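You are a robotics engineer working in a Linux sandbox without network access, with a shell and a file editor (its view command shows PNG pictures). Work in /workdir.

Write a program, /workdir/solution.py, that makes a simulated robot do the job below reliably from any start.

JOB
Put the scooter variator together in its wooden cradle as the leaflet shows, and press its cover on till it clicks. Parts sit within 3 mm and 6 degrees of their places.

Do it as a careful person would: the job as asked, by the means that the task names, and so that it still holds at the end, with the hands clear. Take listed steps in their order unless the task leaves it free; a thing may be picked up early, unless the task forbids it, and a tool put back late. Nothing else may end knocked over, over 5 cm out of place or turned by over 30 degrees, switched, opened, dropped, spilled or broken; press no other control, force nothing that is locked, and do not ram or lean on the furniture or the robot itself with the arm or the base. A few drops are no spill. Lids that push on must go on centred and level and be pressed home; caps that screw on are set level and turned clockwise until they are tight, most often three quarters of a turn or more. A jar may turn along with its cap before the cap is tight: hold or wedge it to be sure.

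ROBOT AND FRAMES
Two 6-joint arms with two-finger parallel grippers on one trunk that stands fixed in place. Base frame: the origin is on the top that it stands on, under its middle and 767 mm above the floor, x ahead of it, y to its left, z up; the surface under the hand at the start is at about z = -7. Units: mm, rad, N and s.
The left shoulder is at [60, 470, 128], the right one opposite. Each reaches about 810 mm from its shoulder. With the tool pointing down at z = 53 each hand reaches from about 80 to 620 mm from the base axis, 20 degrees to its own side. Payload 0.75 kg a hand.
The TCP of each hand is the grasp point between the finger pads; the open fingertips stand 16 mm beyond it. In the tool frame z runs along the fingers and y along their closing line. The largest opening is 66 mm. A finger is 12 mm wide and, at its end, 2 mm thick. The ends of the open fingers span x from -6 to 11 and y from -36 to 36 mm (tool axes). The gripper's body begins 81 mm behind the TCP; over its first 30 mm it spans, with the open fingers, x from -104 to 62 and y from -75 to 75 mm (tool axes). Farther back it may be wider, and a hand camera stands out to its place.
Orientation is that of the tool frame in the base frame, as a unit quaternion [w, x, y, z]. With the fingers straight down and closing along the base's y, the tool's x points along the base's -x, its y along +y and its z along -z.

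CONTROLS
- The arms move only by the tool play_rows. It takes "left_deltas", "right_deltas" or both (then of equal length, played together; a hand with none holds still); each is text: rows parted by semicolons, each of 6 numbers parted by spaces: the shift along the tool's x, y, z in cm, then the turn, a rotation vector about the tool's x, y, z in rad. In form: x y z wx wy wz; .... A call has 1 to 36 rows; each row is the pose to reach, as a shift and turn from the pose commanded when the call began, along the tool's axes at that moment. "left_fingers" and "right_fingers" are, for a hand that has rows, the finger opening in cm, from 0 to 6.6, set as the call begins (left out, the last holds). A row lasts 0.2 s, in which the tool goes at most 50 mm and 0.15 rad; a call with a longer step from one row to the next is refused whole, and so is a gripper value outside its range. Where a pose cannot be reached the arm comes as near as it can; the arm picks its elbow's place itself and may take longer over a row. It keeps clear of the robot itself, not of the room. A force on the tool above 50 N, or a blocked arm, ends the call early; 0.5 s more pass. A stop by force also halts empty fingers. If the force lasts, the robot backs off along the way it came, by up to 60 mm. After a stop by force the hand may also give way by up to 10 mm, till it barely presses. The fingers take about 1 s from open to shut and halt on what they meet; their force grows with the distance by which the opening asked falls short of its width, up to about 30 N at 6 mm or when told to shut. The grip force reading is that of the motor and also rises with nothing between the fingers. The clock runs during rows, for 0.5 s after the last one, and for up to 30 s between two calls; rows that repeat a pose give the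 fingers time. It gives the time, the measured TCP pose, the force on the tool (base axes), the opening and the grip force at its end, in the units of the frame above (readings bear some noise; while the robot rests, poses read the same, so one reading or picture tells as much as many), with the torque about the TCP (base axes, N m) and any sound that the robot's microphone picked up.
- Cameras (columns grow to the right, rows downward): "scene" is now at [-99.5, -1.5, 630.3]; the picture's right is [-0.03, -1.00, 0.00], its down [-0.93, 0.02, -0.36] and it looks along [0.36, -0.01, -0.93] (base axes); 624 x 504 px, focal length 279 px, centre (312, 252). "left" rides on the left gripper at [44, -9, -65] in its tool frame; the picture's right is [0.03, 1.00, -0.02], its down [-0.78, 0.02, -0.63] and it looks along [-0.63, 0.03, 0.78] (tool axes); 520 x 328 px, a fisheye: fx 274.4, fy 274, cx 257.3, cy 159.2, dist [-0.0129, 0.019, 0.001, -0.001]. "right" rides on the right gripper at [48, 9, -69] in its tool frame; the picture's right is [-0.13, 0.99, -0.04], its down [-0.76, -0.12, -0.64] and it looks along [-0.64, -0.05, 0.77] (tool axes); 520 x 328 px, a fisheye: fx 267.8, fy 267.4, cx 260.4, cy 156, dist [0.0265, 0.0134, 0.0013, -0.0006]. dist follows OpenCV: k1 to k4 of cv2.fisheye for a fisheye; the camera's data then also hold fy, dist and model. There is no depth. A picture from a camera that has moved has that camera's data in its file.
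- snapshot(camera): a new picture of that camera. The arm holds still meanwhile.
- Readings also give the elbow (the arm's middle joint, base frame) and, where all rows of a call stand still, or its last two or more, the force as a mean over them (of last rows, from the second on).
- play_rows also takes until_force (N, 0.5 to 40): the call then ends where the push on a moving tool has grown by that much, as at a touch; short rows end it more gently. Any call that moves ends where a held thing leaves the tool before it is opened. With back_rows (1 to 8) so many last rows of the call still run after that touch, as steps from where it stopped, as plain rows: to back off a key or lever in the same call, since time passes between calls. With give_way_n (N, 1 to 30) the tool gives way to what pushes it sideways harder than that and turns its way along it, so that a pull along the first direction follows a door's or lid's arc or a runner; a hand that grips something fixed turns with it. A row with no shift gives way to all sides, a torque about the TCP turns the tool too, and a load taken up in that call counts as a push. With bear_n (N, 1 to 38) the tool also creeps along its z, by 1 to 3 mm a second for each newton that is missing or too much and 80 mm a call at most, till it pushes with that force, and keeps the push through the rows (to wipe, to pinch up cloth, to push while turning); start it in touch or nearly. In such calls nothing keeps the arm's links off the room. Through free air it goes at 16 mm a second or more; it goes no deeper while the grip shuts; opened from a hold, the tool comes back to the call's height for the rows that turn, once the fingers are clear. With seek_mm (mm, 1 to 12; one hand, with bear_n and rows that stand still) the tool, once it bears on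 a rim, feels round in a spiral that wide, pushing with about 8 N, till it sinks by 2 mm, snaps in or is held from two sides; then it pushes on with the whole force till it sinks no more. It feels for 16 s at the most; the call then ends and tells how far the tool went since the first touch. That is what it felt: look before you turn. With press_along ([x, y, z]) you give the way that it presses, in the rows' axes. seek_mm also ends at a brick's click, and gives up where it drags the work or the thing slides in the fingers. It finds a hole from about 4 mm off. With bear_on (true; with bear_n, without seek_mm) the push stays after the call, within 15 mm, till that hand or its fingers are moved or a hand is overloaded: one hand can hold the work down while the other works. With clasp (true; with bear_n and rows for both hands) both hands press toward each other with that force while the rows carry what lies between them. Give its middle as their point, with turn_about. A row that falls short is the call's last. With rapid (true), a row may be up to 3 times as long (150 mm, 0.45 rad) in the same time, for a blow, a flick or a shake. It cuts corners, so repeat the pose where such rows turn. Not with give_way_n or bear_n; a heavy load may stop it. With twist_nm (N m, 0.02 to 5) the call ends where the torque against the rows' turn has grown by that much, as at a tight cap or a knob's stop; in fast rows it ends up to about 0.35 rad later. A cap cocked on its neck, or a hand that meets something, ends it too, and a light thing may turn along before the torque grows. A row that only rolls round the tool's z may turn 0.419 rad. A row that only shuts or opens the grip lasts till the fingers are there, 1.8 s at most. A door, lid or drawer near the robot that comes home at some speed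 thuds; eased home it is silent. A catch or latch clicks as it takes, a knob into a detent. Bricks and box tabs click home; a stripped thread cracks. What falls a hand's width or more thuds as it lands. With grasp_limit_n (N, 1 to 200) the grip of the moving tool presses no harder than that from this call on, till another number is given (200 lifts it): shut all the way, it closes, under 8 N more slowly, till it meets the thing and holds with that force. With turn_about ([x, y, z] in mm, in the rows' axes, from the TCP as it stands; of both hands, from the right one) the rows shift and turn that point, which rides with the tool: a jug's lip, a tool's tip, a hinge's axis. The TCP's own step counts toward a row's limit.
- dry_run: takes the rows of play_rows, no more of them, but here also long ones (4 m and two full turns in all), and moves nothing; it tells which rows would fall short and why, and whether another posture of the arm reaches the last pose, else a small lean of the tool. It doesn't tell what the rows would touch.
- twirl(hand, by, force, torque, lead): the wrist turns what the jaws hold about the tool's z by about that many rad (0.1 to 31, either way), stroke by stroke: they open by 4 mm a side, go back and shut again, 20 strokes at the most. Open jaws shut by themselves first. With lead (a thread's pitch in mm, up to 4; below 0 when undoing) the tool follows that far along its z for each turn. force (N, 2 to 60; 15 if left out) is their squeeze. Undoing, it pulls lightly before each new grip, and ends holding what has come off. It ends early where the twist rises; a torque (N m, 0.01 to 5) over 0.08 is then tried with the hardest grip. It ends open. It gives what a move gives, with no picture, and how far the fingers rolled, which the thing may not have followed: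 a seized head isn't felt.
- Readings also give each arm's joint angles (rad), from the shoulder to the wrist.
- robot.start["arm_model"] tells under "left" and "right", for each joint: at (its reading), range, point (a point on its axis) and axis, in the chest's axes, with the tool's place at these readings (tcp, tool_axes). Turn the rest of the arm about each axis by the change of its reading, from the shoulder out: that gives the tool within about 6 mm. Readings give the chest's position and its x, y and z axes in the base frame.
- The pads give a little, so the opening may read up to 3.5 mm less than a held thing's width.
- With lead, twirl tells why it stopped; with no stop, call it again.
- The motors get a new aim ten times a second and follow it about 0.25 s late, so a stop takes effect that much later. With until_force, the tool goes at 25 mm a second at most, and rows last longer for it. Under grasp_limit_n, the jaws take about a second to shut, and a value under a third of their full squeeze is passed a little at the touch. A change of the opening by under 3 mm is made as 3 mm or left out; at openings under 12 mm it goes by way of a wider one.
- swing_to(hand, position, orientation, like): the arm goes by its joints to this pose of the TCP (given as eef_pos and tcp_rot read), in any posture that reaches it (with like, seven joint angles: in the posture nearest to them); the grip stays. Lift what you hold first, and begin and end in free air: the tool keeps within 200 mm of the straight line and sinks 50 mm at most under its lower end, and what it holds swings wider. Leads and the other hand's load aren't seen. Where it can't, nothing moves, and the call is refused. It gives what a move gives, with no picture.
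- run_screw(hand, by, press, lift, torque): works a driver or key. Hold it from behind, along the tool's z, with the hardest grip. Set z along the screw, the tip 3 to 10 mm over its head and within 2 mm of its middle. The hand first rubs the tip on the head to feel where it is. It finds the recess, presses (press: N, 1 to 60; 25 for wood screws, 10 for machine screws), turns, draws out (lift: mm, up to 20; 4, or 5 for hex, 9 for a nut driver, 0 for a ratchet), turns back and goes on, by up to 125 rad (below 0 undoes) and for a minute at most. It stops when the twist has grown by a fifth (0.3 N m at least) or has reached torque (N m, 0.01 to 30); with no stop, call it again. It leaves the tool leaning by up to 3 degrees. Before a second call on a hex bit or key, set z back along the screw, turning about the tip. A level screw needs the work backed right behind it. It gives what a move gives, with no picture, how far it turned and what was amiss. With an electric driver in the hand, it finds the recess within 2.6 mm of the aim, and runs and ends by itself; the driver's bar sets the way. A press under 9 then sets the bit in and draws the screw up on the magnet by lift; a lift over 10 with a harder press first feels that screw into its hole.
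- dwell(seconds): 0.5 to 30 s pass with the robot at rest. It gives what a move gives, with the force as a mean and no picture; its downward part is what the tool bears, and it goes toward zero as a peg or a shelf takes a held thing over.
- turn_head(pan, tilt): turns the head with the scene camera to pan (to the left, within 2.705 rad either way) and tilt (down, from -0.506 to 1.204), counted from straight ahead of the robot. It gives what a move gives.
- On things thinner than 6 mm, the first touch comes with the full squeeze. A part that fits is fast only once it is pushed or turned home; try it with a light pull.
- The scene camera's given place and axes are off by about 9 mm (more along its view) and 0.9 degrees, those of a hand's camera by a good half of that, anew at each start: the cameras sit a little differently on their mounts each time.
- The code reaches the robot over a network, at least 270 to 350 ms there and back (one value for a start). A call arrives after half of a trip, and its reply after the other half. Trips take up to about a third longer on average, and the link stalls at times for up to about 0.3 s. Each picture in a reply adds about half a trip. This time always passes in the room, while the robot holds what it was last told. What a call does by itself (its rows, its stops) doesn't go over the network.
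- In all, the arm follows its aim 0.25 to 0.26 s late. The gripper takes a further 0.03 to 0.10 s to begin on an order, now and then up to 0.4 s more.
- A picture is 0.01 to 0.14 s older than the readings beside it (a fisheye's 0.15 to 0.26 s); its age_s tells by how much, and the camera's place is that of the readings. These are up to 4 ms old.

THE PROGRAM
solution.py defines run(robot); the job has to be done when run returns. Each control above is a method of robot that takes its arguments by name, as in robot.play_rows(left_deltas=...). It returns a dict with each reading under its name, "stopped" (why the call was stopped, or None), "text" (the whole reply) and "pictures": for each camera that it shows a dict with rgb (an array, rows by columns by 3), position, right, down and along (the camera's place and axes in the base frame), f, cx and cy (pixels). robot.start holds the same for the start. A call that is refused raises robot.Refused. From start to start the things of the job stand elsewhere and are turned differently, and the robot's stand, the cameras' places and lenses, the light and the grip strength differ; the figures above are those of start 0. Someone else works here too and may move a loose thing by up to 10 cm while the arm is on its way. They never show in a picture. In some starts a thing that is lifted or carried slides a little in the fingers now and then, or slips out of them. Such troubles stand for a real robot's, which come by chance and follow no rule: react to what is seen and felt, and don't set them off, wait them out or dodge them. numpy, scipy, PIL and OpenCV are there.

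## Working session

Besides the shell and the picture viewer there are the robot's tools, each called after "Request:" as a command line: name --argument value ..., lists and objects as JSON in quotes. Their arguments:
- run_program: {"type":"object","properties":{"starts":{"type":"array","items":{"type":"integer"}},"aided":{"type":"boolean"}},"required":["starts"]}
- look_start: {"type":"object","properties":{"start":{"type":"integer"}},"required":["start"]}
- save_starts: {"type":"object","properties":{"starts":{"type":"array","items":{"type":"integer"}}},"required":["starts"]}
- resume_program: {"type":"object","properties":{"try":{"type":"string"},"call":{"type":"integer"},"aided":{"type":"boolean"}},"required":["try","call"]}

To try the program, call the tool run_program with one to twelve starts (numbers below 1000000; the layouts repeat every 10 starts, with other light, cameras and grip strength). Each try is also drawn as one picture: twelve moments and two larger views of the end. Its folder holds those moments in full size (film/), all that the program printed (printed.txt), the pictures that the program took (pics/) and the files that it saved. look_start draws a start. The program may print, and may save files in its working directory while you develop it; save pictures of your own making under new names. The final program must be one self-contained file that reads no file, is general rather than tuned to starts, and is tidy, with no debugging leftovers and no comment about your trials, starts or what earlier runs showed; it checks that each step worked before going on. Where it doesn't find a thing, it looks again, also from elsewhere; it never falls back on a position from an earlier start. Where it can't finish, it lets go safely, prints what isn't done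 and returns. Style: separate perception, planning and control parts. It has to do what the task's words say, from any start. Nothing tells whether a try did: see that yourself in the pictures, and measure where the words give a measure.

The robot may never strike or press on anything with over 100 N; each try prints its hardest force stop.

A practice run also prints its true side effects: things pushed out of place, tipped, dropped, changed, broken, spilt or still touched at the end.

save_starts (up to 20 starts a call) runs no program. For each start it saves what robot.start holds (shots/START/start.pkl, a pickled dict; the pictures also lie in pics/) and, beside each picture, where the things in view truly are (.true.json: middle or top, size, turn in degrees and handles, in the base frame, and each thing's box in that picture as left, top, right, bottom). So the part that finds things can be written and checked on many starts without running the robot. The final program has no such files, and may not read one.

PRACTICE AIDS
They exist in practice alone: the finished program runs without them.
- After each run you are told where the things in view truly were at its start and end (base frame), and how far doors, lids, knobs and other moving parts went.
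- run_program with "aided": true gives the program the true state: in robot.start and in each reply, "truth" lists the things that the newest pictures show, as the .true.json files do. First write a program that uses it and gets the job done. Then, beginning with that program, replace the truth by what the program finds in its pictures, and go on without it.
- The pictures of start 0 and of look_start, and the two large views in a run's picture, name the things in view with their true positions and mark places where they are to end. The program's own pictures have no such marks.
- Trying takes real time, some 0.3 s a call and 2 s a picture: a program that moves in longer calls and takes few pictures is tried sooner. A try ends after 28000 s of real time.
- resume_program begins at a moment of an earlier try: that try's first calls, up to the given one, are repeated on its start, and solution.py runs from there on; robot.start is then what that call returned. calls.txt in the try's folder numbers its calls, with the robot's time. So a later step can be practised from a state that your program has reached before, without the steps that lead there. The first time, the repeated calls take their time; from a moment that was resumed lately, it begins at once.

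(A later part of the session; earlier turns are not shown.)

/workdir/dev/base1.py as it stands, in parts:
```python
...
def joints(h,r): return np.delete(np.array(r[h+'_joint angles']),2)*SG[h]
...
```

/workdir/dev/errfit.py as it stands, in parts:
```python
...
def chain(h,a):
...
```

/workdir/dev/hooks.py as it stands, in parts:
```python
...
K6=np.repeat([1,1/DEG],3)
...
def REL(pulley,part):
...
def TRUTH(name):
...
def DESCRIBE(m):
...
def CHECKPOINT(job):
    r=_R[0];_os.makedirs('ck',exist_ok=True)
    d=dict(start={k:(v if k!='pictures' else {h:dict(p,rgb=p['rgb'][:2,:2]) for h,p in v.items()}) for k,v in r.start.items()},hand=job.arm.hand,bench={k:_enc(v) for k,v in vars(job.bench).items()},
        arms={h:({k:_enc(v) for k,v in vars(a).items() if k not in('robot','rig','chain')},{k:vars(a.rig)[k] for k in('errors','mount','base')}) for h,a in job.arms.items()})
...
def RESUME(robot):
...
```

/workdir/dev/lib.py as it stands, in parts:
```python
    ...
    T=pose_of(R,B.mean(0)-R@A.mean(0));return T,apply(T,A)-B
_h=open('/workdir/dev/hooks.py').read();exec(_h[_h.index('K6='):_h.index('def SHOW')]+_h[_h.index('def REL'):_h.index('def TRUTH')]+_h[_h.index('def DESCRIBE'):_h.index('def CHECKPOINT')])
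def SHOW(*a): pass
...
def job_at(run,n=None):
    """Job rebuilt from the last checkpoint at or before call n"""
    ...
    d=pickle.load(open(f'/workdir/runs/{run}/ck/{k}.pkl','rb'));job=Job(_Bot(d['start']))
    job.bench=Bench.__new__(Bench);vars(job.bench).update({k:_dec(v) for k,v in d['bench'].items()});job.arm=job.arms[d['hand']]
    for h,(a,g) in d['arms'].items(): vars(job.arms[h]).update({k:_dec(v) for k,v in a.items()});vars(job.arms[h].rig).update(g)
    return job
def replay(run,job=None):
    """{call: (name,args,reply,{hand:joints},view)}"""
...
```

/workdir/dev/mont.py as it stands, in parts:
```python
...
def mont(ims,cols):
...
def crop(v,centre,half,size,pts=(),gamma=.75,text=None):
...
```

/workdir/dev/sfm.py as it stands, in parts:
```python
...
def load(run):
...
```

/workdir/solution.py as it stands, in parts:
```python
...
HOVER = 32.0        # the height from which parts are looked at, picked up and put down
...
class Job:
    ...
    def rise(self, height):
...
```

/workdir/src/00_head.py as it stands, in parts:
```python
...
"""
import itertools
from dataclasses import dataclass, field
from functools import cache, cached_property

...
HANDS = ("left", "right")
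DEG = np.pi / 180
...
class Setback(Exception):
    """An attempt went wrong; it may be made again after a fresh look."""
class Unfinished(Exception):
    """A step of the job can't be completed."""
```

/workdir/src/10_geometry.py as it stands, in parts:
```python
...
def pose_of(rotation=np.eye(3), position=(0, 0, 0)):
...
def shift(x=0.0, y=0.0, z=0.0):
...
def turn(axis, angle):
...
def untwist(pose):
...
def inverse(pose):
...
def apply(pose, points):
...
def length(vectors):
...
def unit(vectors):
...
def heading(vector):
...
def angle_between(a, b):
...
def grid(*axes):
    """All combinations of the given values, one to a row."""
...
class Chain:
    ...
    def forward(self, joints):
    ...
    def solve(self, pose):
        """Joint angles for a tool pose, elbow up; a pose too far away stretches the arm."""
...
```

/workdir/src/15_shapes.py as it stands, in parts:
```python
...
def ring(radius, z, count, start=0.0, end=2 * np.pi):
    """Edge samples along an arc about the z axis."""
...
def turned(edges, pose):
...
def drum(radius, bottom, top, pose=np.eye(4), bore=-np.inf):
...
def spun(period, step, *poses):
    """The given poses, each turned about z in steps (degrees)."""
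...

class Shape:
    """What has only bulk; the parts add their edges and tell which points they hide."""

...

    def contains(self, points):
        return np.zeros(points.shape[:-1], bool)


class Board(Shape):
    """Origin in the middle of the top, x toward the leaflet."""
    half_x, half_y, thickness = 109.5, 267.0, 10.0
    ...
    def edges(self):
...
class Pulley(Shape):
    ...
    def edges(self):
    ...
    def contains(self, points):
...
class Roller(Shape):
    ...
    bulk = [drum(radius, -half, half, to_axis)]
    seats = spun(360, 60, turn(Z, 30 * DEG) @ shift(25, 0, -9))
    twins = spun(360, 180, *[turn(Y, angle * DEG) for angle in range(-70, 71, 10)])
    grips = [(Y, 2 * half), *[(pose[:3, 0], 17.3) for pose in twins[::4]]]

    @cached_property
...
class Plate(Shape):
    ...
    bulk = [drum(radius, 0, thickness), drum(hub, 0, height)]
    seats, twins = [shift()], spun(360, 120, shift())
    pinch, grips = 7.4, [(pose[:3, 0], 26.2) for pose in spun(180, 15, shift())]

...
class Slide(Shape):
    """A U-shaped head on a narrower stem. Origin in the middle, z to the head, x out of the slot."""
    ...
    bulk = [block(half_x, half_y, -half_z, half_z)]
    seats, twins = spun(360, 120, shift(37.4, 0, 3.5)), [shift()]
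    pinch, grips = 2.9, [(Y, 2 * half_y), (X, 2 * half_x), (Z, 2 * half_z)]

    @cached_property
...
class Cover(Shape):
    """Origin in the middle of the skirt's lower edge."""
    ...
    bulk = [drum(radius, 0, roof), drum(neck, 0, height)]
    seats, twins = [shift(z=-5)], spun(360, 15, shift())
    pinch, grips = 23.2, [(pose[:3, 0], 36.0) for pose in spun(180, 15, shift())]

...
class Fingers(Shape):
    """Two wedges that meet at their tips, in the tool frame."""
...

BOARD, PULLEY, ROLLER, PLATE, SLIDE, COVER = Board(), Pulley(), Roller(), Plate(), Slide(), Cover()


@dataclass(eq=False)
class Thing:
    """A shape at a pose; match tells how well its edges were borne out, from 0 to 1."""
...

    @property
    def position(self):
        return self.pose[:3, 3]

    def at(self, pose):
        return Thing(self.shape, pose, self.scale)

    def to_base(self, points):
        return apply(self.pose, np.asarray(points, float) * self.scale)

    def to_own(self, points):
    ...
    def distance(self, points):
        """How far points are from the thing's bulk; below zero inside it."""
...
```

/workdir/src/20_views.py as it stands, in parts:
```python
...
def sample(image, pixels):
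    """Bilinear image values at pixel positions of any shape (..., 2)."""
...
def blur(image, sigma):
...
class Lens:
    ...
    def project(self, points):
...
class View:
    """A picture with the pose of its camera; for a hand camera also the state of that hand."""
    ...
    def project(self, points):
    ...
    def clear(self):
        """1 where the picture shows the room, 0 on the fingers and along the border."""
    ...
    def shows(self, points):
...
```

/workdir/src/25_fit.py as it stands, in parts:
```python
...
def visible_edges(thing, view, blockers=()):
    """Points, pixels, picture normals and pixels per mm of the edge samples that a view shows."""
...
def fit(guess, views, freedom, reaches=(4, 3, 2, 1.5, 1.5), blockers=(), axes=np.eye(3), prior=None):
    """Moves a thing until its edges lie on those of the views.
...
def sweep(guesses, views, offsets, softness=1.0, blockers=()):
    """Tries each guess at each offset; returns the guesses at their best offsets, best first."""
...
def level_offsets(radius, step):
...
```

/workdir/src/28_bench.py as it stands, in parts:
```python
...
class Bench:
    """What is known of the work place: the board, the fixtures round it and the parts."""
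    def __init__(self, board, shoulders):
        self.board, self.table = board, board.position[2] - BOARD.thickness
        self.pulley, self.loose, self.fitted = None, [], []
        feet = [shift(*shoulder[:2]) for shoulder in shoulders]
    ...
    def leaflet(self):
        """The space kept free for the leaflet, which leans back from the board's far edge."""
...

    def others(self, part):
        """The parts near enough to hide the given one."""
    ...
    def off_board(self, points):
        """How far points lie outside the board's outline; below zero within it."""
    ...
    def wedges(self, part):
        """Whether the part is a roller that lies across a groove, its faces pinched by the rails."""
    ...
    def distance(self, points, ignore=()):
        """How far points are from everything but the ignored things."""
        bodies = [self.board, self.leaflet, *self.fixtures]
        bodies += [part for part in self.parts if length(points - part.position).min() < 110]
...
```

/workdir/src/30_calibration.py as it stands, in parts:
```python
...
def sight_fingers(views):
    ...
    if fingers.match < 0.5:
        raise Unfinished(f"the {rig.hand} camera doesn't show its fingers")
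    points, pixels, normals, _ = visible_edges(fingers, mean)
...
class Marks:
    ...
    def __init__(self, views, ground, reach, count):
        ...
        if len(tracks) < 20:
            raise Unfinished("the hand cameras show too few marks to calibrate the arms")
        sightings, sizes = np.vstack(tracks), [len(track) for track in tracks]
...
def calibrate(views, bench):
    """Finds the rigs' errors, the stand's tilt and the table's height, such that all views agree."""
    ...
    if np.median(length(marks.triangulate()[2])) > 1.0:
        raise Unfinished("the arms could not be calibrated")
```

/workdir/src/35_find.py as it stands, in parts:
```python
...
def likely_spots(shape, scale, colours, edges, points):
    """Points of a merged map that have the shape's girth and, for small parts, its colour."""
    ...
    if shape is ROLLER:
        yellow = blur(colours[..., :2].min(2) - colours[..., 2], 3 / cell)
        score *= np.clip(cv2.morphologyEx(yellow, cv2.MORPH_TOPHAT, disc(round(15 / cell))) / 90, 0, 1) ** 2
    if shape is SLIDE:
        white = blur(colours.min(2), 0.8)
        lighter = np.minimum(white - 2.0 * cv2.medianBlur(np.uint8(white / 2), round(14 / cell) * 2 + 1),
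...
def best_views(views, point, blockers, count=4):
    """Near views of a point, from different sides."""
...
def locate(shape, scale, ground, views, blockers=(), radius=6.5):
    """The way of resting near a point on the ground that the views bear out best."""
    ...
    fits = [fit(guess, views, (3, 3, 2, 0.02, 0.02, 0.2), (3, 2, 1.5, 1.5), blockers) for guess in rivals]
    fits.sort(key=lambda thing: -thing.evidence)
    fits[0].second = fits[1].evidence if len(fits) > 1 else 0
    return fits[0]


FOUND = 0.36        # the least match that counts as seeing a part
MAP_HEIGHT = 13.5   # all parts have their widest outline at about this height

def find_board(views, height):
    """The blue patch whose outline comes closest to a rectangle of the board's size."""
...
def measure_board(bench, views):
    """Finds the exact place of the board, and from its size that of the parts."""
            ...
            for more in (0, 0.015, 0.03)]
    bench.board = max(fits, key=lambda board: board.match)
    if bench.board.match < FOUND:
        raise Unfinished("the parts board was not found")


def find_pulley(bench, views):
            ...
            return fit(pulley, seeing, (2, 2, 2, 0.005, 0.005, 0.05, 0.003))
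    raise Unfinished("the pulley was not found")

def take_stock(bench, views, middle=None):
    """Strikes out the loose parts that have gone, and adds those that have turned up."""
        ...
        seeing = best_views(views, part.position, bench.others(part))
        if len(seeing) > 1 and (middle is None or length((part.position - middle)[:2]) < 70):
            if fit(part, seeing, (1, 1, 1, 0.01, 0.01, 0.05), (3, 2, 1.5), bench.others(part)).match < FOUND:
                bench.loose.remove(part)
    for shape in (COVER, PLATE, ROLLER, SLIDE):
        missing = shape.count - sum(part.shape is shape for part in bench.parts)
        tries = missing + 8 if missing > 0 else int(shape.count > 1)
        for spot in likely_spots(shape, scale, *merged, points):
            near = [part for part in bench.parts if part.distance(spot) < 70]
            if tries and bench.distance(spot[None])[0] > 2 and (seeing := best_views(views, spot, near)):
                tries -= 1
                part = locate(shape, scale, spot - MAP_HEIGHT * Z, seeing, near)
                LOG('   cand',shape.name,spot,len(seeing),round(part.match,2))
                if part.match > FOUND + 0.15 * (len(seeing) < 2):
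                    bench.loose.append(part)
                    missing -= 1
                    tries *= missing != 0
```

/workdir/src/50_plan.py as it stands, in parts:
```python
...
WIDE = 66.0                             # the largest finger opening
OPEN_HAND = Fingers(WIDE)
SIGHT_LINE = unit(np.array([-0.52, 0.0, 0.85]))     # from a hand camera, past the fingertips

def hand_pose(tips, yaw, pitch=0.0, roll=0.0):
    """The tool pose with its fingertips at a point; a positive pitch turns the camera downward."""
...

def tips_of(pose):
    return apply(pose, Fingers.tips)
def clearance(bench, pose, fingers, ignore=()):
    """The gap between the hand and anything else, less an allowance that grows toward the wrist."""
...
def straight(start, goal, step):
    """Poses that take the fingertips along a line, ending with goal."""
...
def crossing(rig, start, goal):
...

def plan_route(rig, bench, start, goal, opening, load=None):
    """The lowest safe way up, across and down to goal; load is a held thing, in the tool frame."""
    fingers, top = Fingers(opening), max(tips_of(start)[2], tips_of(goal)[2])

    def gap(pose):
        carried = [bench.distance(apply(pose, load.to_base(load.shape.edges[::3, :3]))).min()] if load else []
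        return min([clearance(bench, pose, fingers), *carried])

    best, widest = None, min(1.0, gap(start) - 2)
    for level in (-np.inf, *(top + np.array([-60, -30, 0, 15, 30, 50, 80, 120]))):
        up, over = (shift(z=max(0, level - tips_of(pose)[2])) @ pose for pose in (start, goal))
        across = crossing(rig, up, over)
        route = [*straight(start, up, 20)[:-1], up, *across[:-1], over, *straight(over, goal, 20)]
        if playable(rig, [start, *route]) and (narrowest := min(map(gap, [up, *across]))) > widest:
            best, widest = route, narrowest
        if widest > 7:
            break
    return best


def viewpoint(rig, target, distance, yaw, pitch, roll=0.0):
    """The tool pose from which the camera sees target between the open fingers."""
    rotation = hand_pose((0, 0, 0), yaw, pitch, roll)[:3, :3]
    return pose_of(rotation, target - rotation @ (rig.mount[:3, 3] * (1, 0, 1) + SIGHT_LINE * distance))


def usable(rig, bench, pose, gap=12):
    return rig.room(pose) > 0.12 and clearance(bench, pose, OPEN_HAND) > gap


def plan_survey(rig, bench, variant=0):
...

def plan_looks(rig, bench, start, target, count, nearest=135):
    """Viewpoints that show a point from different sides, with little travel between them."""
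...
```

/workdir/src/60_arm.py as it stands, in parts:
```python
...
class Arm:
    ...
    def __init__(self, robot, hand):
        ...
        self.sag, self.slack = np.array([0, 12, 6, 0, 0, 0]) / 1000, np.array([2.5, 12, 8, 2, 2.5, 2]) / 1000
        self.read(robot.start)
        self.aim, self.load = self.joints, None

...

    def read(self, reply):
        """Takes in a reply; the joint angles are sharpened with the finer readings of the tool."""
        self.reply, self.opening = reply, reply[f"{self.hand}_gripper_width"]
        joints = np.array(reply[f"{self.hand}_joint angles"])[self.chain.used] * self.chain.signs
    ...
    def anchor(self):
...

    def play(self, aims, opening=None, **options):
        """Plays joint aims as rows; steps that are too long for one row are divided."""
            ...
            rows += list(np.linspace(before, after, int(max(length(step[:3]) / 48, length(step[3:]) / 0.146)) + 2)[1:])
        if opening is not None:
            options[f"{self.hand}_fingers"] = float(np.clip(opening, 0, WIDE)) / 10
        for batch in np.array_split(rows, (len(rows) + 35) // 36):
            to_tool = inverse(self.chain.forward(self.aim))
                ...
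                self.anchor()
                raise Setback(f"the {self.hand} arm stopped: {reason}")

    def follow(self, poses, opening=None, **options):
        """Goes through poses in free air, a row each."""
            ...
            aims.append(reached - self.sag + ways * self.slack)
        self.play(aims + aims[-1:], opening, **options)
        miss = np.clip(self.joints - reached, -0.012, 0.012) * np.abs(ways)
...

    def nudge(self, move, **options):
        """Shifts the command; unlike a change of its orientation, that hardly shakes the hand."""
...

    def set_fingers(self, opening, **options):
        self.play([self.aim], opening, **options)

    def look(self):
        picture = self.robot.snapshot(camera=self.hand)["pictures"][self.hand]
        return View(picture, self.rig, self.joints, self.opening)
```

View /tmp/a.png

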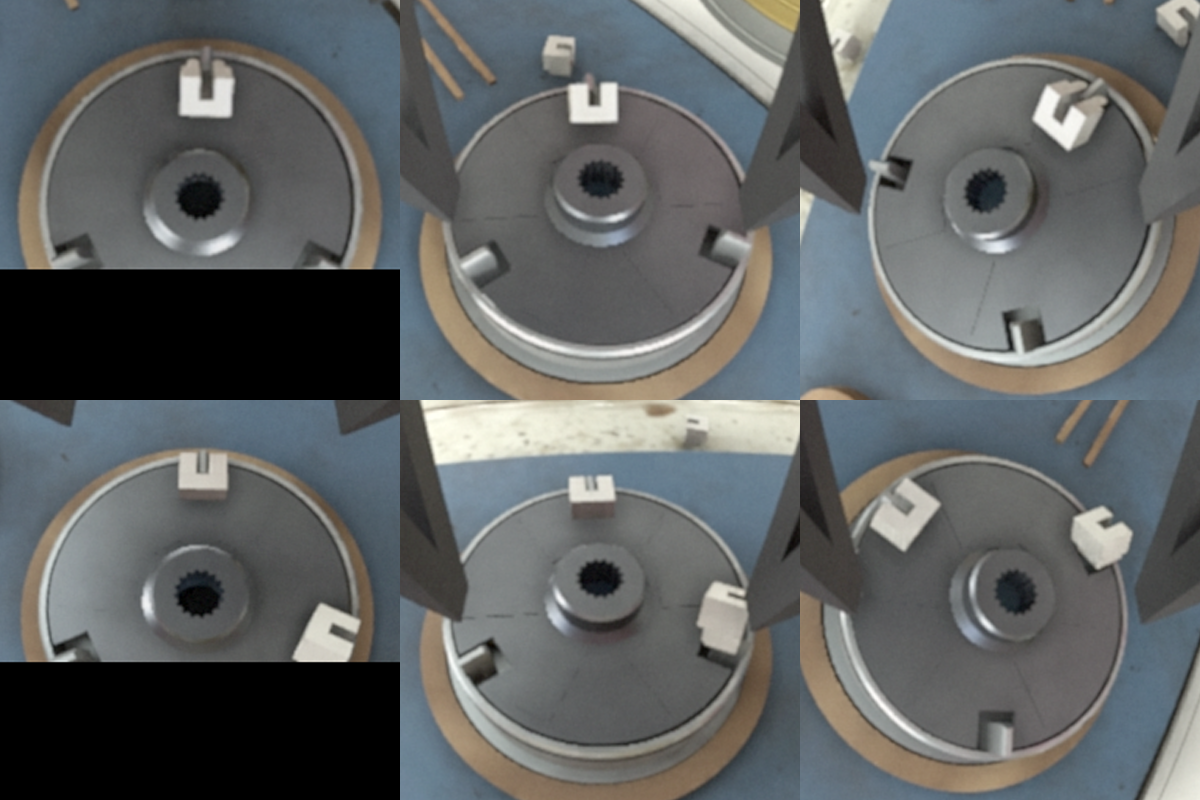

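```bash
cd /workdir && export OMP_NUM_THREADS=1 OPENBLAS_NUM_THREADS=1 && cat > dev/ed.py <<'E'
def sub(f,a,b):
    f='/workdir/src/'+[x for x in __import__('os').listdir('/workdir/src') if x.startswith(f)][0] if f[:2].isdigit() else f
    s=open(f).read();assert s.count(a)==1,(f,a,s.count(a));open(f,'w').write(s.replace(a,b))
def between(f,a,b,new):
    """replace from the start of a up to the start of b (None = end)"""
    f='/workdir/src/'+[x for x in __import__('os').listdir('/workdir/src') if x.startswith(f)][0] if f[:2].isdigit() else f
    s=open(f).read();assert s.count(a)==1,(f,a,s.count(a));i=s.index(a);j=s.index(b,i+1) if b else len(s);open(f,'w').write(s[:i]+new+s[j:])
E
cat > src/40_assembly.py <<'E'
# ======================================================================================
# Perception: the assembly and the part in the fingers
# ======================================================================================

def track_pulley(bench, views):
    """Takes in how the pulley has turned in its cradle, and how the board has moved with all on it."""
    old = bench.pulley
    moved = sweep([old], views, level_offsets(20, 1.5), 1.5, bench.fitted)[0]
    guesses = [old.at(moved.pose @ turn(Z, angle * DEG)) for angle in range(-24, 25, 2)]
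    guess = sweep(guesses, views, level_offsets(1.5, 0.75), 1.0, bench.fitted)[0]
    inside = [part.at(guess.pose @ inverse(old.pose) @ part.pose) for part in bench.fitted]
    pulley = fit(guess, views, (1, 1, 0.5, 0.002, 0.002, 0.03), blockers=inside)
    LOG('  track',untwist(inverse(old.pose)@pulley.pose)*K6,'%.2f'%pulley.match)
    if pulley.match < FOUND:
        raise Setback("the pulley is no longer where it was")
    way = (pulley.position - old.position)[:2]
    if length(way) > 2.5:
        board = bench.board.at(shift(*way) @ bench.board.pose)
        bench.move_board(fit(board, views, (0.1, 0.1, 0, 0, 0, 0.03), (8, 6, 4, 3, 2, 1.5)))
    bench.move_pulley(pulley)


def sits(part, seat):
    """Whether a part is well within what its seat allows."""
    miss = inverse(seat) @ part.pose
    if part.shape is ROLLER:
        angle = np.arccos(min(1.0, abs(miss[1, 1])))
    elif part.shape is COVER:
        angle = angle_between(miss[:3, 2], Z)
    else:
        angle = min(length(untwist(miss @ twin)[3:]) for twin in part.shape.twins)
    return length(miss[:2, 3]) < 2.4 and miss[2, 3] < part.shape.play[0] and angle < part.shape.play[1] * DEG


def find_stray(bench, shape, views):
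    """The best guess at a part that lies askew in or on the pulley."""
    steps, scale = np.arange(-63, 64, 1.5), bench.pulley.scale
    points = bench.pulley.to_base(grid(steps, steps, np.arange(-9, 20, 1.5)))
    points = points[sum(view.shows(points) for view in views) > 1]
    score = sum(sample(blur(shape.tint(view.evened), 6) * view.clear, view.project(points)) for view in views)
    score /= sum(view.shows(points) for view in views)
    taken, fits = [part.position for part in bench.parts if part.shape is shape], []
    for _ in range(3):
        for spot in taken:
            score[length(points - spot) < 12] = -np.inf
        taken.append(points[score.argmax()])
        guesses = [Thing(shape, shift(*taken[-1]) @ tumble, scale) for tumble in shape.tumbles]
        for guess in sweep(guesses, views, grid(*[np.arange(-4, 4.1, 2)] * 3), 2.0)[:12]:
            fits.append(fit(guess, views, (3, 3, 3, 0.3, 0.3, 0.3), (6, 5, 4, 3, 2, 1.5, 1.5), bench.others(guess)))
        if max(part.match for part in fits) > SURE:
            break
    return max(fits, key=lambda part: part.evidence)


def check_seats(bench, shape, views):
    """Takes in which seats hold a part of this shape; those that sit badly count as loose."""
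    bench.fitted = [part for part in bench.fitted if part.shape is not shape]
    bench.loose = [part for part in bench.loose if part.shape is not shape or not bench.on_pulley(part)]
    under, seats = [bench.pulley, *bench.fitted], bench.free_seats(shape)

    def take_in(part):
        LOG('    seen',REL(bench.pulley,part),'%.2f'%part.match,any(sits(part,seat) for seat in seats)) if part.match>0.4 else 0
        if part.match > SURE:
            (bench.fitted if any(sits(part, seat) for seat in seats) else bench.loose).append(part)
        return part.match > SURE

    for seat in seats:
        take_in(fit(Thing(shape, seat, bench.pulley.scale), views, (1.5, 1.5, 1, 0.02, 0.02, 0.06), blockers=under))
    while shape.count > 1 and bench.missing(shape) > 0 and take_in(find_stray(bench, shape, views)):
        pass


def sight_load(load, view):
    """The held part as the hand's camera shows it; load is where it was last, in the tool frame."""
    return fit(load.at(view.tool @ load.pose), [view], (1, 0.3, 0.5, 0.02, 0.1, 0.03), axes=view.tool[:3, :3])


E
cat > src/70_job.py <<'E'
# ======================================================================================
# Control: the job
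# ======================================================================================

class Job:
    def __init__(self, robot):
        self.robot, self.bench, self.move = robot, None, None
        self.arms = {hand: Arm(robot, hand) for hand in HANDS}
        self.arm, self.surveys, self.setbacks = self.arms["left"], 0, 0

    @property
    def planner(self):
        rigs = sorted((arm.rig for arm in self.arms.values()), key=lambda rig: rig is not self.arm.rig)
        return Planner(rigs, self.bench, self.setbacks)

    @property
    def clicked(self):
        return any(arm.heard_click for arm in self.arms.values())

    # ---- getting about

    def travel(self, goal, opening=None):
        arm = self.arm
        route = plan_route(arm.rig, self.bench, arm.pose, goal, max(arm.opening, opening or 0), arm.load)
        if route is None:
            raise Setback(f"the {arm.hand} hand found no free way")
        arm.follow(route, opening)

    def park(self):
        self.travel(parking_pose(self.arm.rig), WIDE)

    def use(self, hand):
        if hand != self.arm.hand:
            self.park()
            self.arm = self.arms[hand]

    # ---- looking

    def look_from(self, poses):
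        views = []
        for pose in poses:
            with suppress(Setback):
                self.travel(pose, WIDE)
                views.append(self.arm.look())
        return views

    def look_at(self, point, nearest=135):
        """Three views of a point; the hand that is at work takes them unless it is too far off."""
        if length(point - self.arm.chain.shoulder) > 620:
            self.use(min(HANDS, key=lambda hand: length(point - self.arms[hand].chain.shoulder)))
        nearest += 10 * (self.setbacks % 3)
        views = self.look_from(plan_looks(self.arm.rig, self.bench, self.arm.pose, point, nearest))
        if len(views) < 2:
            raise Setback(f"the {self.arm.hand} hand found no place to look from")
        return views

    def survey(self):
        views = []
        for hand in reversed(HANDS):
            self.use(hand)
            views += self.look_from(plan_survey(self.arm.rig, self.bench, self.surveys))
        self.surveys += 1
        return views

    def sight_board(self):
        """Finds the board roughly with the head camera; if need be with the hands aside and the head turned."""
        picture = self.robot.start["pictures"]["scene"]
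        for pan, tilt in ((0.0, 1.2), (0.0, 0.9), (0.4, 1.1), (-0.4, 1.1), (0.0, 1.05)):
            if board := find_board([View(picture)], 5.0):
                return board
            for arm in self.arms.values():
                arm.follow(straight(arm.pose, parking_pose(arm.rig), 30))
            self.robot.turn_head(pan=pan, tilt=tilt)
            picture = self.robot.snapshot(camera="scene")["pictures"]["scene"]
        raise Unfinished("the parts board was not found")

    def prepare(self):
        """Calibrates the arms and finds the board, the pulley and the parts."""
        for arm in self.arms.values():
            arm.anchor()
        bench = self.bench = Bench(self.sight_board(), [arm.chain.shoulder for arm in self.arms.values()])
        views = []
        while bench.pulley is None:
            try:
                views += self.survey()
                calibrate(views, bench)
                bench.board = measure_board(bench, views)
                bench.pulley = find_pulley(bench, views)
            except Setback as setback:
                if self.note(setback) > 2:
                    raise Unfinished(setback) from None
        take_stock(bench, views)
        LOG('prepared',len(bench.loose),'scale %.3f'%bench.pulley.scale)

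    def search(self, shape):
        """Looks the whole bench over again."""
        views = self.survey()
        self.bench.move_board(measure_board(self.bench, views))
        take_stock(self.bench, views)
        if self.bench.missing(shape) > 0:
            self.review(shape)

    def review(self, shape):
        """Checks the pulley, and the parts of one shape in it."""
        views = self.look_at(self.bench.pulley.position)
        track_pulley(self.bench, views)
        check_seats(self.bench, shape, views)
        LOG('  review',len(self.bench.fitted),TRUTH(shape.name));SHOW('review',views[-1],self.bench.pulley,*self.bench.fitted[::-1])

    def examine(self, part):
        """Takes a close look at a loose part, to learn on which face it lies."""
        bench = self.bench
        bench.loose.remove(part)
        ground = np.r_[part.position[:2], bench.level(part.position)]
        views = self.look_at(part.position)
        part = locate(part.shape, part.scale, ground, views, bench.others(part), 10)
        LOG('  examined',bench.board.to_own(part.position),part.pose[2,:3],'%.2f'%part.match);SHOW('examined',views[-1],part)
        if part.match < SURE:
            raise Setback(f"the {part.shape.name} is not where it was expected")
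        bench.loose.append(part)
        return part

    # ---- handling parts

    def grip(self, move):
        """Takes a last look from above, and shuts the fingers on the part."""
        self.use(move.rig.hand)
        arm, bench, self.move = self.arm, self.bench, move
        self.travel(shift(z=HOVER) @ move.grasp, move.opening)
        views, near = [arm.look()], bench.others(move.part)
        part = sweep([move.part], views, level_offsets(5, 1), 1.0, near)[0]
        part = fit(part, views, (2, 2, 0.3, 0, 0, 0.1), blockers=near)
        LOG('  hover',untwist(inverse(move.part.pose)@part.pose)*K6,'%.2f'%part.match);SHOW('hover',views[0],part)
        bench.forget(move.part)
        if part.match < SURE:
            raise Setback(f"the {part.shape.name} is no longer where it was")
        grasp = part.pose @ inverse(move.part.pose) @ move.grasp
        arm.follow(straight(arm.pose, shift(z=18) @ grasp, 7))
        arm.creep(Fingers.tips, tips_of(grasp), 3.5)
        arm.set_fingers(0)
        LOG('  grip %.1f'%(arm.opening-move.width),untwist(inverse(grasp)@arm.pose)*K6)
        if not -3.5 < arm.opening - move.width < 1.5:
            raise Setback(f"the fingers missed the {part.shape.name}")
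        hold = inverse(grasp) @ part.pose
        hold[[0, 2], 3] = apply(inverse(arm.pose), part.position)[[0, 2]]
        arm.load = part.at(hold)

    def carry(self, goal, height):
        self.arm.rise(20)
        self.travel(shift(z=height) @ goal @ inverse(self.arm.load.pose))

    def let_go(self):
        arm = self.arm
        arm.load = None
        if arm.opening < WIDE - 4:
            arm.set_fingers(arm.opening + 4)
        if (height := self.bench.pulley.position[2] + 45 - tips_of(arm.pose)[2]) > 5:
            arm.rise(min(height, 35))

    def lay_down(self, goal):
        """Sets the held part down until it touches."""
        self.carry(goal, 20)
        arm = self.arm
        arm.creep(arm.load.position, goal[:3, 3] - 1.5 * Z, 3.5)
        self.bench.loose.insert(0, arm.load.at(goal))
        SHOW('laid',arm.look(),arm.load.at(arm.pose@arm.load.pose))
        self.let_go()

    def work_loose(self, move):
        """Rocks a wedged roller out from between the rails, like a cork, and lays it on them."""
        self.grip(move)
        arm = self.arm
        pose = shift(z=6) @ arm.pose
        for _ in range(4):
            arm.follow(plan_rocking(arm.rig, self.bench, pose, arm.load.at(pose @ arm.load.pose)))
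            SHOW('rocked',arm.look(),arm.load.at(arm.pose@arm.load.pose))
            if arm.burden() < 4.5:
                self.lay_down(move.goal)
                return self.review(ROLLER)
        arm.creep(arm.load.position, move.part.position)
        self.let_go()
        raise Setback("a roller is stuck between the rails")

    def line_up(self, seat):
        """Looks at the held part and the pulley under it, and squares the part with its seat."""
        arm, bench = self.arm, self.bench
        view = arm.look()
        held = sight_load(arm.load, view)
        pulley = fit(bench.pulley, [view], (1, 1, 0.1, 0, 0, 0.01), blockers=[held, *bench.fitted])
        LOG('  held',(held.position-apply(arm.pose,arm.load.position))@arm.pose[:3,:3],untwist(inverse(arm.pose)@held.pose@inverse(arm.load.pose))[3:]/DEG,'%.2f'%held.match,'pulley',(pulley.position-bench.pulley.position)[:2],'%.2f'%(untwist(inverse(bench.pulley.pose)@pulley.pose)[5]/DEG),'%.2f'%pulley.match);SHOW('held',view,held,pulley,*bench.fitted)
        if held.match < FOUND:
            raise Setback(f"the {held.shape.name} has shifted in the fingers")
        if held.shape.count > 1:        # the large parts hide the pulley
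            if pulley.match < FOUND:
                raise Setback("the pulley is no longer where it was")
            seat = pulley.pose @ inverse(bench.pulley.pose) @ seat
        arm.load = held.at(inverse(arm.pose) @ held.pose)
        arm.follow(straight(arm.pose, shift(z=HOVER - 7) @ seat @ inverse(arm.load.pose), 5))
        return seat

    def insert(self, move):
        """Lowers a part into its seat; where it catches on the way, it is lifted and tried a little aside."""
        self.grip(move)
        self.carry(move.goal, HOVER)
        arm, shape = self.arm, move.part.shape
        for aside in 0.7 * np.array([0 * X, -X, X, Y, -Y]):
            seat = self.line_up(move.goal)
            left = arm.creep(arm.load.position, apply(seat, aside))
            LOG('  down left %.1f'%left,REL(self.bench.pulley,arm.load.at(arm.pose@arm.load.pose)));SHOW('down',arm.look(),arm.load.at(arm.pose@arm.load.pose),self.bench.pulley,*self.bench.fitted)
            if left < 3:
                self.bench.fitted.append(arm.load.at(seat))
                self.let_go()
                return self.review(shape)
            arm.rise(max(5, HOVER - left))
        raise Setback(f"the {shape.name} doesn't go into its seat")

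    # ---- the steps

    def advance(self, shape):
        """Brings a loose part into its seat, or a step nearer to that."""
        bench = self.bench
        parts = [part for part in bench.loose if part.shape is shape]
        if not parts:
            return self.search(shape)
        part = min(parts, key=lambda part: (not bench.on_pulley(part), bench.wedges(part)))
        if not part.match or shape is SLIDE and not bench.on_pulley(part):
            part = self.examine(part)
        if bench.wedges(part) and (move := self.planner.unwedging(part)):
            LOG('unwedge',bench.board.to_own(part.position),DESCRIBE(move))
            self.work_loose(move)
        elif not bench.wedges(part) and (move := self.planner.fitting(part)):
            LOG('insert',shape.name,bench.board.to_own(part.position),DESCRIBE(move))
            if move.rig is not self.arm.rig or not bench.fitted:
                seat = inverse(bench.pulley.pose) @ move.goal
                self.use(move.rig.hand)
                track_pulley(bench, self.look_at(bench.pulley.position))
                move.goal = bench.pulley.pose @ seat
            self.insert(move)
        elif not bench.wedges(part) and (move := self.planner.turning(part)):
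            LOG('turn',shape.name,bench.board.to_own(part.position),DESCRIBE(move),bench.board.to_own(move.goal[:3,3]),move.goal[2,:3])
            self.grip(move)
            self.lay_down(move.goal)
        else:
            bench.forget(part)
            raise Setback(f"no hand can take hold of a {shape.name}")

    def press_cover(self, shape):
        """Takes the seated cover by its neck and pushes it straight down till it clicks."""
        if self.bench.free_seats(shape):
            return self.advance(shape)
        cover = self.bench.fitted[-1]
        if not (move := self.planner.transfer(cover, [cover.pose])):
            raise Setback("no hand can press the cover")
        self.grip(move)
        self.bench.fitted.append(cover)
        self.arm.load = None
        self.arm.press()
        self.let_go()
        self.review(shape)
        if not self.clicked:
            raise Setback("the cover has not clicked")

    def recover(self, shape):
        """Puts back what the hand holds, and looks afresh at the pulley and the place of the setback."""
        spot = tips_of(self.arm.pose)
        if self.arm.load and self.arm.opening > 8:
            self.lay_down(self.move.part.pose)
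        else:
            self.let_go()
        self.review(shape)
        if self.bench.missing(shape) > 0:
            spot[2] = self.bench.level(spot)
            with suppress(Setback):
                take_stock(self.bench, self.look_at(spot, 190), spot)
            LOG('  looked round; missing',self.bench.missing(shape))

    def note(self, setback):
        LOG('SETBACK',setback)
        self.setbacks += 1
        return self.setbacks

    def persist(self, step, shape, done):
        """Repeats a step until it is done, recovering from setbacks."""
        trouble = None
        for _ in range(8 + 4 * shape.count):
            try:
                if trouble:
                    self.recover(shape)
                trouble = None
                CHECKPOINT(self)
                if done():
                    return
                step(shape)
            except Setback as setback:
                trouble = setback
                self.note(setback)
        raise Unfinished(trouble or f"a {shape.name} was not found or would not stay in its seat")

    def assemble(self):
        if self.bench is None: #DEV
         self.prepare()
        for shape in ORDER:
            self.persist(self.advance, shape, lambda: not self.bench.free_seats(shape))
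        self.persist(self.press_cover, COVER, lambda: self.clicked and not self.bench.free_seats(COVER))

    def withdraw(self):
        """Sets down what is held and takes the hand clear."""
        with suppress(Setback):
            if self.arm.load:
                self.lay_down(self.move.part.pose)
        with suppress(Setback):
            if self.arm.load:
                self.arm.creep(Fingers.tips, np.r_[tips_of(self.arm.pose)[:2], self.bench.table], 5)
        with suppress(Setback):
            if self.move:
                self.let_go()
        with suppress(Setback):
            if self.bench:
                self.park()

    def left_to_do(self):
        counts = {shape: len(self.bench.free_seats(shape)) if self.move else shape.count for shape in ORDER}
        steps = [f"fit {count} x {shape.name}" for shape, count in counts.items() if count]
        return ", ".join(steps + ["press the cover on"] * (not self.clicked))


def run(robot):
    job = RESUME(robot)
    try:
        job.assemble()
        print("The variator is together, and its cover has clicked.")
    except (Unfinished, robot.Refused) as reason:
        print(f"Stopped, as {reason}. Not done: {job.left_to_do()}.")
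    finally:
        job.withdraw()
E
cat > src/55_transfer.py <<'E'
def plan_rocking(rig, bench, pose, roller):
    """Tool poses that roll a held roller to and fro along its groove, by about a turn in all."""
    axis, poses = roller.pose[:3, 1], []
    for side in (1, -1):
        out = []
        for angle in side * np.arange(0, 0.5, 0.08):
            rolled = shift(*roller.position + 6 * angle * np.cross(axis, Z)) @ turn(axis, angle)
            rolled = rolled @ shift(*-roller.position) @ pose
            if out and (rig.room(rolled) < 0.08 or clearance(bench, rolled, fingers_at(2 * ROLLER.radius)) < 0):
                break
            out.append(rolled)
        poses += (out + out[-2::-1])[1:]
    return [pose, *poses * (72 // max(len(poses), 1))]


@dataclass
class Transfer:
    """A way to move a part: the hand, its pose and opening for the grasp, and the part's pose at the end."""
    rig: Rig
    part: Thing
    grasp: np.ndarray
    width: float
    opening: float
    goal: np.ndarray


def grasps(part, grips):
    """Tool poses that pinch a part between opposite sides, with the width between them."""
    for (axis, width, depth), side, pitch in itertools.product(grips, (1, -1), range(-40, 49, 8)):
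        across = side * part.pose[:3, :3] @ axis
        if abs(across[2]) < 0.5:
            down = unit(across * across[2] - Z)
            rotation = pose_of(np.c_[np.cross(across, down), across, down]) @ turn(Y, pitch * DEG)
            if part.shape is ROLLER:
                tips = part.position + depth * rotation[:3, 2]
            else:
                tips = part.to_base(part.shape.pinch * Z) + (4 * length(rotation[:2, 2]) - depth) * Z
            yield shift(*tips) @ rotation @ shift(*-Fingers.tips), width * part.scale


def strain(rig, pose, lean=52 * DEG):
    """How awkward a working pose is: tilted, or near the end of the arm's range."""
    if -pose[2, 2] < np.cos(lean) or abs(pose[2, 1]) > 0.5:
        return np.inf
    room = min(rig.room(pose), rig.room(shift(z=1.5 * HOVER) @ pose))
    return 4 * (1 + pose[2, 2]) + 3 * max(0, 0.6 - room) if room > 0.1 else np.inf


class Planner:
    """Chooses how to move a part. The first rig is preferred; after setbacks the choice is varied."""

    def __init__(self, rigs, bench, setbacks=0):
        self.rigs, self.bench = rigs, bench
        self.variety, self.random = min(0.1 * setbacks, 0.5), np.random.default_rng(setbacks)

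    def transfer(self, part, goals, grips=None, lean=52 * DEG):
        """The easiest way to bring a part to one of the goal poses, or None; lean limits the tilt there."""
        def cramp(pose, opening):
            gap = clearance(self.bench, pose, fingers_at(opening), [part])
            return 0.3 * max(0, 3 - gap) if gap > 0.6 else np.inf

        best, least = None, np.inf
        starts = [(strain(rig, grasp) + 0.3 * rank + self.random.uniform(0, self.variety), rig, grasp, width)
                  for rank, rig in enumerate(self.rigs) for grasp, width in grasps(part, grips or part.shape.grips)]
        for cost, rig, grasp, width in sorted(starts, key=lambda start: start[0]):
            if cost >= least:
                break
            more, opening = min((cramp(grasp, width + spare) + 2 / spare, width + spare) for spare in (4.0, 9.0))
            hold = inverse(part.pose) @ grasp
            for goal in goals if cost + more < least else ():
                total = cost + more + 1.5 * strain(rig, goal @ hold, lean)
                if total < least and (total := total + cramp(goal @ hold, width + 3)) < least:
                    best, least = Transfer(rig, part, grasp, width, opening, goal), total
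        return best

    def fitting(self, part):
        """A move into a free seat. Rollers are let go just above it, as the fingers don't fit the channel."""
        shape = part.shape
        goals = [shift(z=3 * (shape is ROLLER)) @ seat @ twin
                 for seat in self.bench.free_seats(shape) for twin in shape.twins]
        choices = [shape.grips[:1], [ROLLER.shallow_grip]] if shape is ROLLER else [shape.grips]
        return next(filter(None, (self.transfer(part, goals, grips, 26 * DEG) for grips in choices)), None)

    def unwedging(self, roller):
        """A move that takes a roller by its rim and lays it along the rails."""
        goals = [part_turned for side in (1, -1) for part_turned in [roller.pose @ turn(Z, side * np.pi / 2)]]
        return self.transfer(roller, goals, ROLLER.grips[1:2])

    def turning(self, part):
        """A move to a free spot: one that rights the part if possible, else one that prepares for that."""
        spots = self.bench.free_spots(part)
        if move := self.righting(part, spots):
            return move
        goals = self.rests(part, spots[:2], part.shape.rests)
        moves = filter(None, (self.transfer(part, [goals[k]]) for k in self.random.permutation(len(goals))))
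        for move in itertools.islice(moves, 12):
            if self.fitting(part.at(move.goal)) or self.righting(part.at(move.goal), spots):
                return move
        return self.transfer(part, goals)

    def righting(self, part, spots):
        """A move that turns a part toward its proper face; it may fall the last few degrees."""
        merit = part.shape.uprightness
        rests = [rest for rest in part.shape.rests if merit(rest) > merit(part.pose) + 0.1]
        moves = (self.transfer(part, self.rests(part, spots, rests, short * DEG)) for short in (4, 10, 16))
        return next(filter(None, moves), None) if rests else None

    @staticmethod
    def rests(part, spots, rests, short=0.0):
        """Poses on the spots, each that angle short of the turn from the part's present face to a rest."""
        poses = [rest @ twin for rest in rests[::2] for twin in part.shape.twins]
        return [shift(*spot + part.scale * pose[:3, 3])
                @ turn(np.cross(pose[:3, :3] @ part.pose[2, :3], Z), short) @ pose_of(pose[:3, :3])
                for spot in spots for pose in poses]


E
python - <<'E'
exec(open('/workdir/dev/ed.py').read())
sub('55','[part_turned for side in (1, -1) for part_turned in [roller.pose @ turn(Z, side * np.pi / 2)]]','[roller.pose @ turn(roller.pose[2, :3], side * np.pi / 2) for side in (1, -1)]')
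sub('00','import itertools\n','import itertools\nfrom contextlib import suppress\n')
sub('15','''    def contains(self, points):
        return np.zeros(points.shape[:-1], bool)
''','''    def contains(self, points):
        return np.zeros(points.shape[:-1], bool)

    def uprightness(self, pose):
        return pose[2, 2]
''')
sub('15','''    seats = spun(360, 60, turn(Z, 30 * DEG) @ shift(25, 0, -9))
    twins = spun(360, 180, *[turn(Y, angle * DEG) for angle in range(-70, 71, 10)])
    grips = [(Y, 2 * half), *[(pose[:3, 0], 17.3) for pose in twins[::4]]]
''','''    seats, play = spun(360, 60, turn(Z, 30 * DEG) @ shift(24.7, 0, -9)), (2.0, 4.5)
    twins = spun(360, 180, *[turn(Y, angle * DEG) for angle in range(0, 360, 12)])
    tumbles = [pose @ turn(X, -90 * DEG) for pose in leanings(90, 22.5)]
    grips = [(Y, 2 * half, -2.5), *[(turn(Y, angle * DEG)[:3, 0], 17.3, 3.0) for angle in range(0, 180, 36)]]
    shallow_grip = (Y, 2 * half, -4.5)

    def uprightness(self, pose):
        return -abs(pose[2, 1])

    def tint(self, colours):
        return colours[..., :2].min(-1) - colours[..., 2]
''')
sub('15','''class Shape:''','''def leanings(most, step):
    """Turns that lean the z axis every way, about a step apart (degrees)."""
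    return [pose for lean in np.arange(0, most + 1, step)
            for pose in spun(360, 360 / max(1, round(360 * np.sin(lean * DEG) / step)), turn(Y, lean * DEG))]


class Shape:''')
sub('15','''    seats, twins = [shift()], spun(360, 120, shift())
    pinch, grips = 7.4, [(pose[:3, 0], 26.2) for''','''    seats, play, twins = [shift()], (1.0, 2.5), spun(360, 120, shift())
    pinch, grips = 7.4, [(pose[:3, 0], 26.2, 1.4) for''')
sub('15','''    seats, twins = spun(360, 120, shift(37.4, 0, 3.5)), [shift()]
    pinch, grips = 2.9, [(Y, 2 * half_y), (X, 2 * half_x), (Z, 2 * half_z)]
''','''    seats, play, twins = spun(360, 120, shift(37.3, 0, 3.4)), (1.5, 4.5), [shift()]
    tumbles = [lean @ spin for lean in leanings(180, 30) for spin in spun(360, 30, shift())]
    pinch, grips = 2.9, [(Y, 2 * half_y, 1.4), (X, 2 * half_x, 1.4), (Z, 2 * half_z, 1.4)]

    def tint(self, colours):
        return colours.min(-1)
''')
sub('15','''    seats, twins = [shift(z=-5)], spun(360, 15, shift())
    pinch, grips = 23.2, [(pose[:3, 0], 36.0) for''','''    seats, play, twins = [shift(z=-4.6)], (2.6, 3.0), spun(360, 15, shift())
    pinch, grips = 23.2, [(pose[:3, 0], 36.0, 1.4) for''')
sub('15','''Slide(), Cover()
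''','''Slide(), Cover()
ORDER = ROLLER, PLATE, SLIDE, COVER         # the leaflet's order of assembly
STAND = Shape(drum(26, -10, 0))             # the wooden disc under the ramp plate
''')
sub('28','''        self.pulley, self.loose, self.fitted = None, [], []''','''        self.pulley, self.loose, self.fitted, self.stands = None, [], [], []''')
sub('28','''    def others(self, part):''','''    def missing(self, shape):
        return shape.count - sum(part.shape is shape for part in self.parts)

    def forget(self, part):
        (self.loose if part in self.loose else self.fitted).remove(part)

    def move_pulley(self, pulley):
        for part in self.fitted:
            part.pose = pulley.pose @ inverse(self.pulley.pose) @ part.pose
        self.pulley = pulley

    def move_board(self, board):
        for thing in (*self.parts, *self.stands):
            if self.off_board(thing.position) < 0:
                thing.pose = board.pose @ inverse(self.board.pose) @ thing.pose
        self.board = board

    def free_seats(self, shape):
        seats = [self.pulley.pose @ pose_of(seat[:3, :3], seat[:3, 3] * self.pulley.scale) for seat in shape.seats]
        return [seat for seat in seats
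                if not any(part.shape is shape and length(part.position - seat[:3, 3]) < 8 for part in self.fitted)]

    def free_spots(self, part):
        """The roomiest places on the board to set a part down."""
        points = self.ground(5.0)
        aside = np.abs(self.board.to_own(points)[..., None, :2] - BOARD.grooves[:, :2]) - (11, BOARD.groove_half)
        rooms = [-self.off_board(points), aside.max(-1).min(-1), self.leaflet.distance(points) / 3]
        rooms += [thing.distance(points + 8 * Z) / 2 for thing in (*self.parts, *self.stands, *self.fixtures)
                  if thing is not part]
        room, spots = np.min(rooms, axis=0), []
        while len(spots) < 4 and room.max() > part.shape.girth + 2:
            spots.append(points.reshape(-1, 3)[room.argmax()])
            room[length(points - spots[-1]) < 60] = 0
        return spots

    def on_pulley(self, part):
        return length((part.position - self.pulley.position)[:2]) < PULLEY.cradle_outer * part.scale

    def others(self, part):''')
sub('28','bodies = [self.board, self.leaflet, *self.fixtures]','bodies = [self.board, self.leaflet, *self.fixtures, *self.stands]')
for a in ("the {rig.hand} camera","the hand cameras show","the arms could not"):
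    s=open('/workdir/src/30_calibration.py').read().replace('raise Unfinished','raise Setback');open('/workdir/src/30_calibration.py','w').write(s)
sub('35','''    bench.board = max(fits, key=lambda board: board.match)
    if bench.board.match < FOUND:
        raise Unfinished("the parts board was not found")
''','''    board = max(fits, key=lambda board: board.match)
    if board.match < FOUND:
        raise Setback("the parts board was not found")
    return board
''')
sub('35','raise Unfinished("the pulley','raise Setback("the pulley')
sub('35','''    fits.sort(key=lambda thing: -thing.evidence)
    fits[0].second = fits[1].evidence if len(fits) > 1 else 0
    return fits[0]
''','''    return max(fits, key=lambda thing: thing.evidence)
''')
sub('35','''MAP_HEIGHT = 13.5''','''SURE = 0.5          # the same in views from close by
MAP_HEIGHT = 13.5''')
sub('35','blur(colours[..., :2].min(2) - colours[..., 2], 3 / cell)','blur(shape.tint(colours), 3 / cell)')
sub('35','blur(colours.min(2), 0.8)','blur(shape.tint(colours), 0.8)')
between('35','    for shape in (COVER, PLATE, ROLLER, SLIDE):',None,'''    for shape in (COVER, PLATE, ROLLER, SLIDE):
        tries = bench.missing(shape) + 8
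        for spot in likely_spots(shape, scale, *merged, points):
            if bench.missing(shape) < 1 or not tries:
                break
            near = [part for part in bench.parts if part.distance(spot) < 70]
            if bench.distance(spot[None])[0] > 2 and (seeing := best_views(views, spot, near)):
                tries -= 1
                part = locate(shape, scale, spot - MAP_HEIGHT * Z, seeing, near)
                LOG('   cand',shape.name,spot,len(seeing),round(part.match,2))
                if part.match > (FOUND if len(seeing) > 1 else SURE):
                    bench.loose.append(part)
                    if shape is PLATE and part.position[2] > bench.board.position[2] + 5:
                        bench.stands = [Thing(STAND, part.pose, scale)]


''')
sub('35','''        if len(seeing) > 1 and (middle is None or length((part.position - middle)[:2]) < 70):''','''        if len(seeing) > 1 and not bench.on_pulley(part) and (middle is None or length((part.position - middle)[:2]) < 70):''')
sub('50','''OPEN_HAND = Fingers(WIDE)
''','''HOVER = 32.0                            # the height from which parts are picked up and put in
fingers_at = cache(Fingers)
OPEN_HAND = fingers_at(WIDE)
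''')
sub('50','''def tips_of(pose):''','''def parking_pose(rig):
    return hand_pose(rig.chain.shoulder + (230, 0, 45), 0)


def tips_of(pose):''')
between('50','def plan_route(','def viewpoint(','''def plan_route(rig, bench, start, goal, opening, load=None):
    """The lowest safe way up, across and down to goal; load is a held thing, in the tool frame.

    Where the hand has no room to turn on that way, it does so high over its own side of the board.
    """
    fingers, shoulder, top = Fingers(opening), rig.chain.shoulder, max(tips_of(start)[2], tips_of(goal)[2])

    def gap(pose):
        carried = [bench.distance(apply(pose, load.to_base(load.shape.edges[::3, :3]))).min()] if load else []
        return min([clearance(bench, pose, fingers), *carried])

    def in_the_open(pose):
        spot = bench.board.to_base((-15, 150 * np.sign(shoulder[1]), 120))
        swing = turn(Z, heading(spot - shoulder) - heading(tips_of(pose) - shoulder))
        return shift(*spot) @ swing @ shift(*-tips_of(pose)) @ pose

    best, widest = None, min(1.0, gap(start) - 2)
    ways = [([], more) for more in (-np.inf, -60, -30, 0, 15, 30, 50, 80, 120)]
    for detour, more in ways + [([in_the_open(start), in_the_open(goal)], more) for more in (0, 40, 80)]:
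        up, over = (shift(z=max(0, top + more - tips_of(pose)[2])) @ pose for pose in (start, goal))
        across = [pose for pair in itertools.pairwise([up, *detour, over]) for pose in crossing(rig, *pair)]
        route = [*straight(start, up, 20)[:-1], up, *across[:-1], over, *straight(over, goal, 20)]
        if playable(rig, [start, *route]) and (narrowest := min(map(gap, [up, *across]))) > widest + len(detour):
            best, widest = route, narrowest
        if widest > 9:
            break
    return best


''')
sub('50','def plan_looks(rig, bench, start, target, count, nearest=135):','def plan_looks(rig, bench, start, target, nearest, count=3):')
sub('60','''        self.read(robot.start)
        self.aim, self.load = self.joints, None''','''        self.load, self.heard_click = None, False
        self.read(robot.start)
        self.aim = self.joints''')
sub('60','''    def read(self, reply):''','''    @property
    def upward_force(self):
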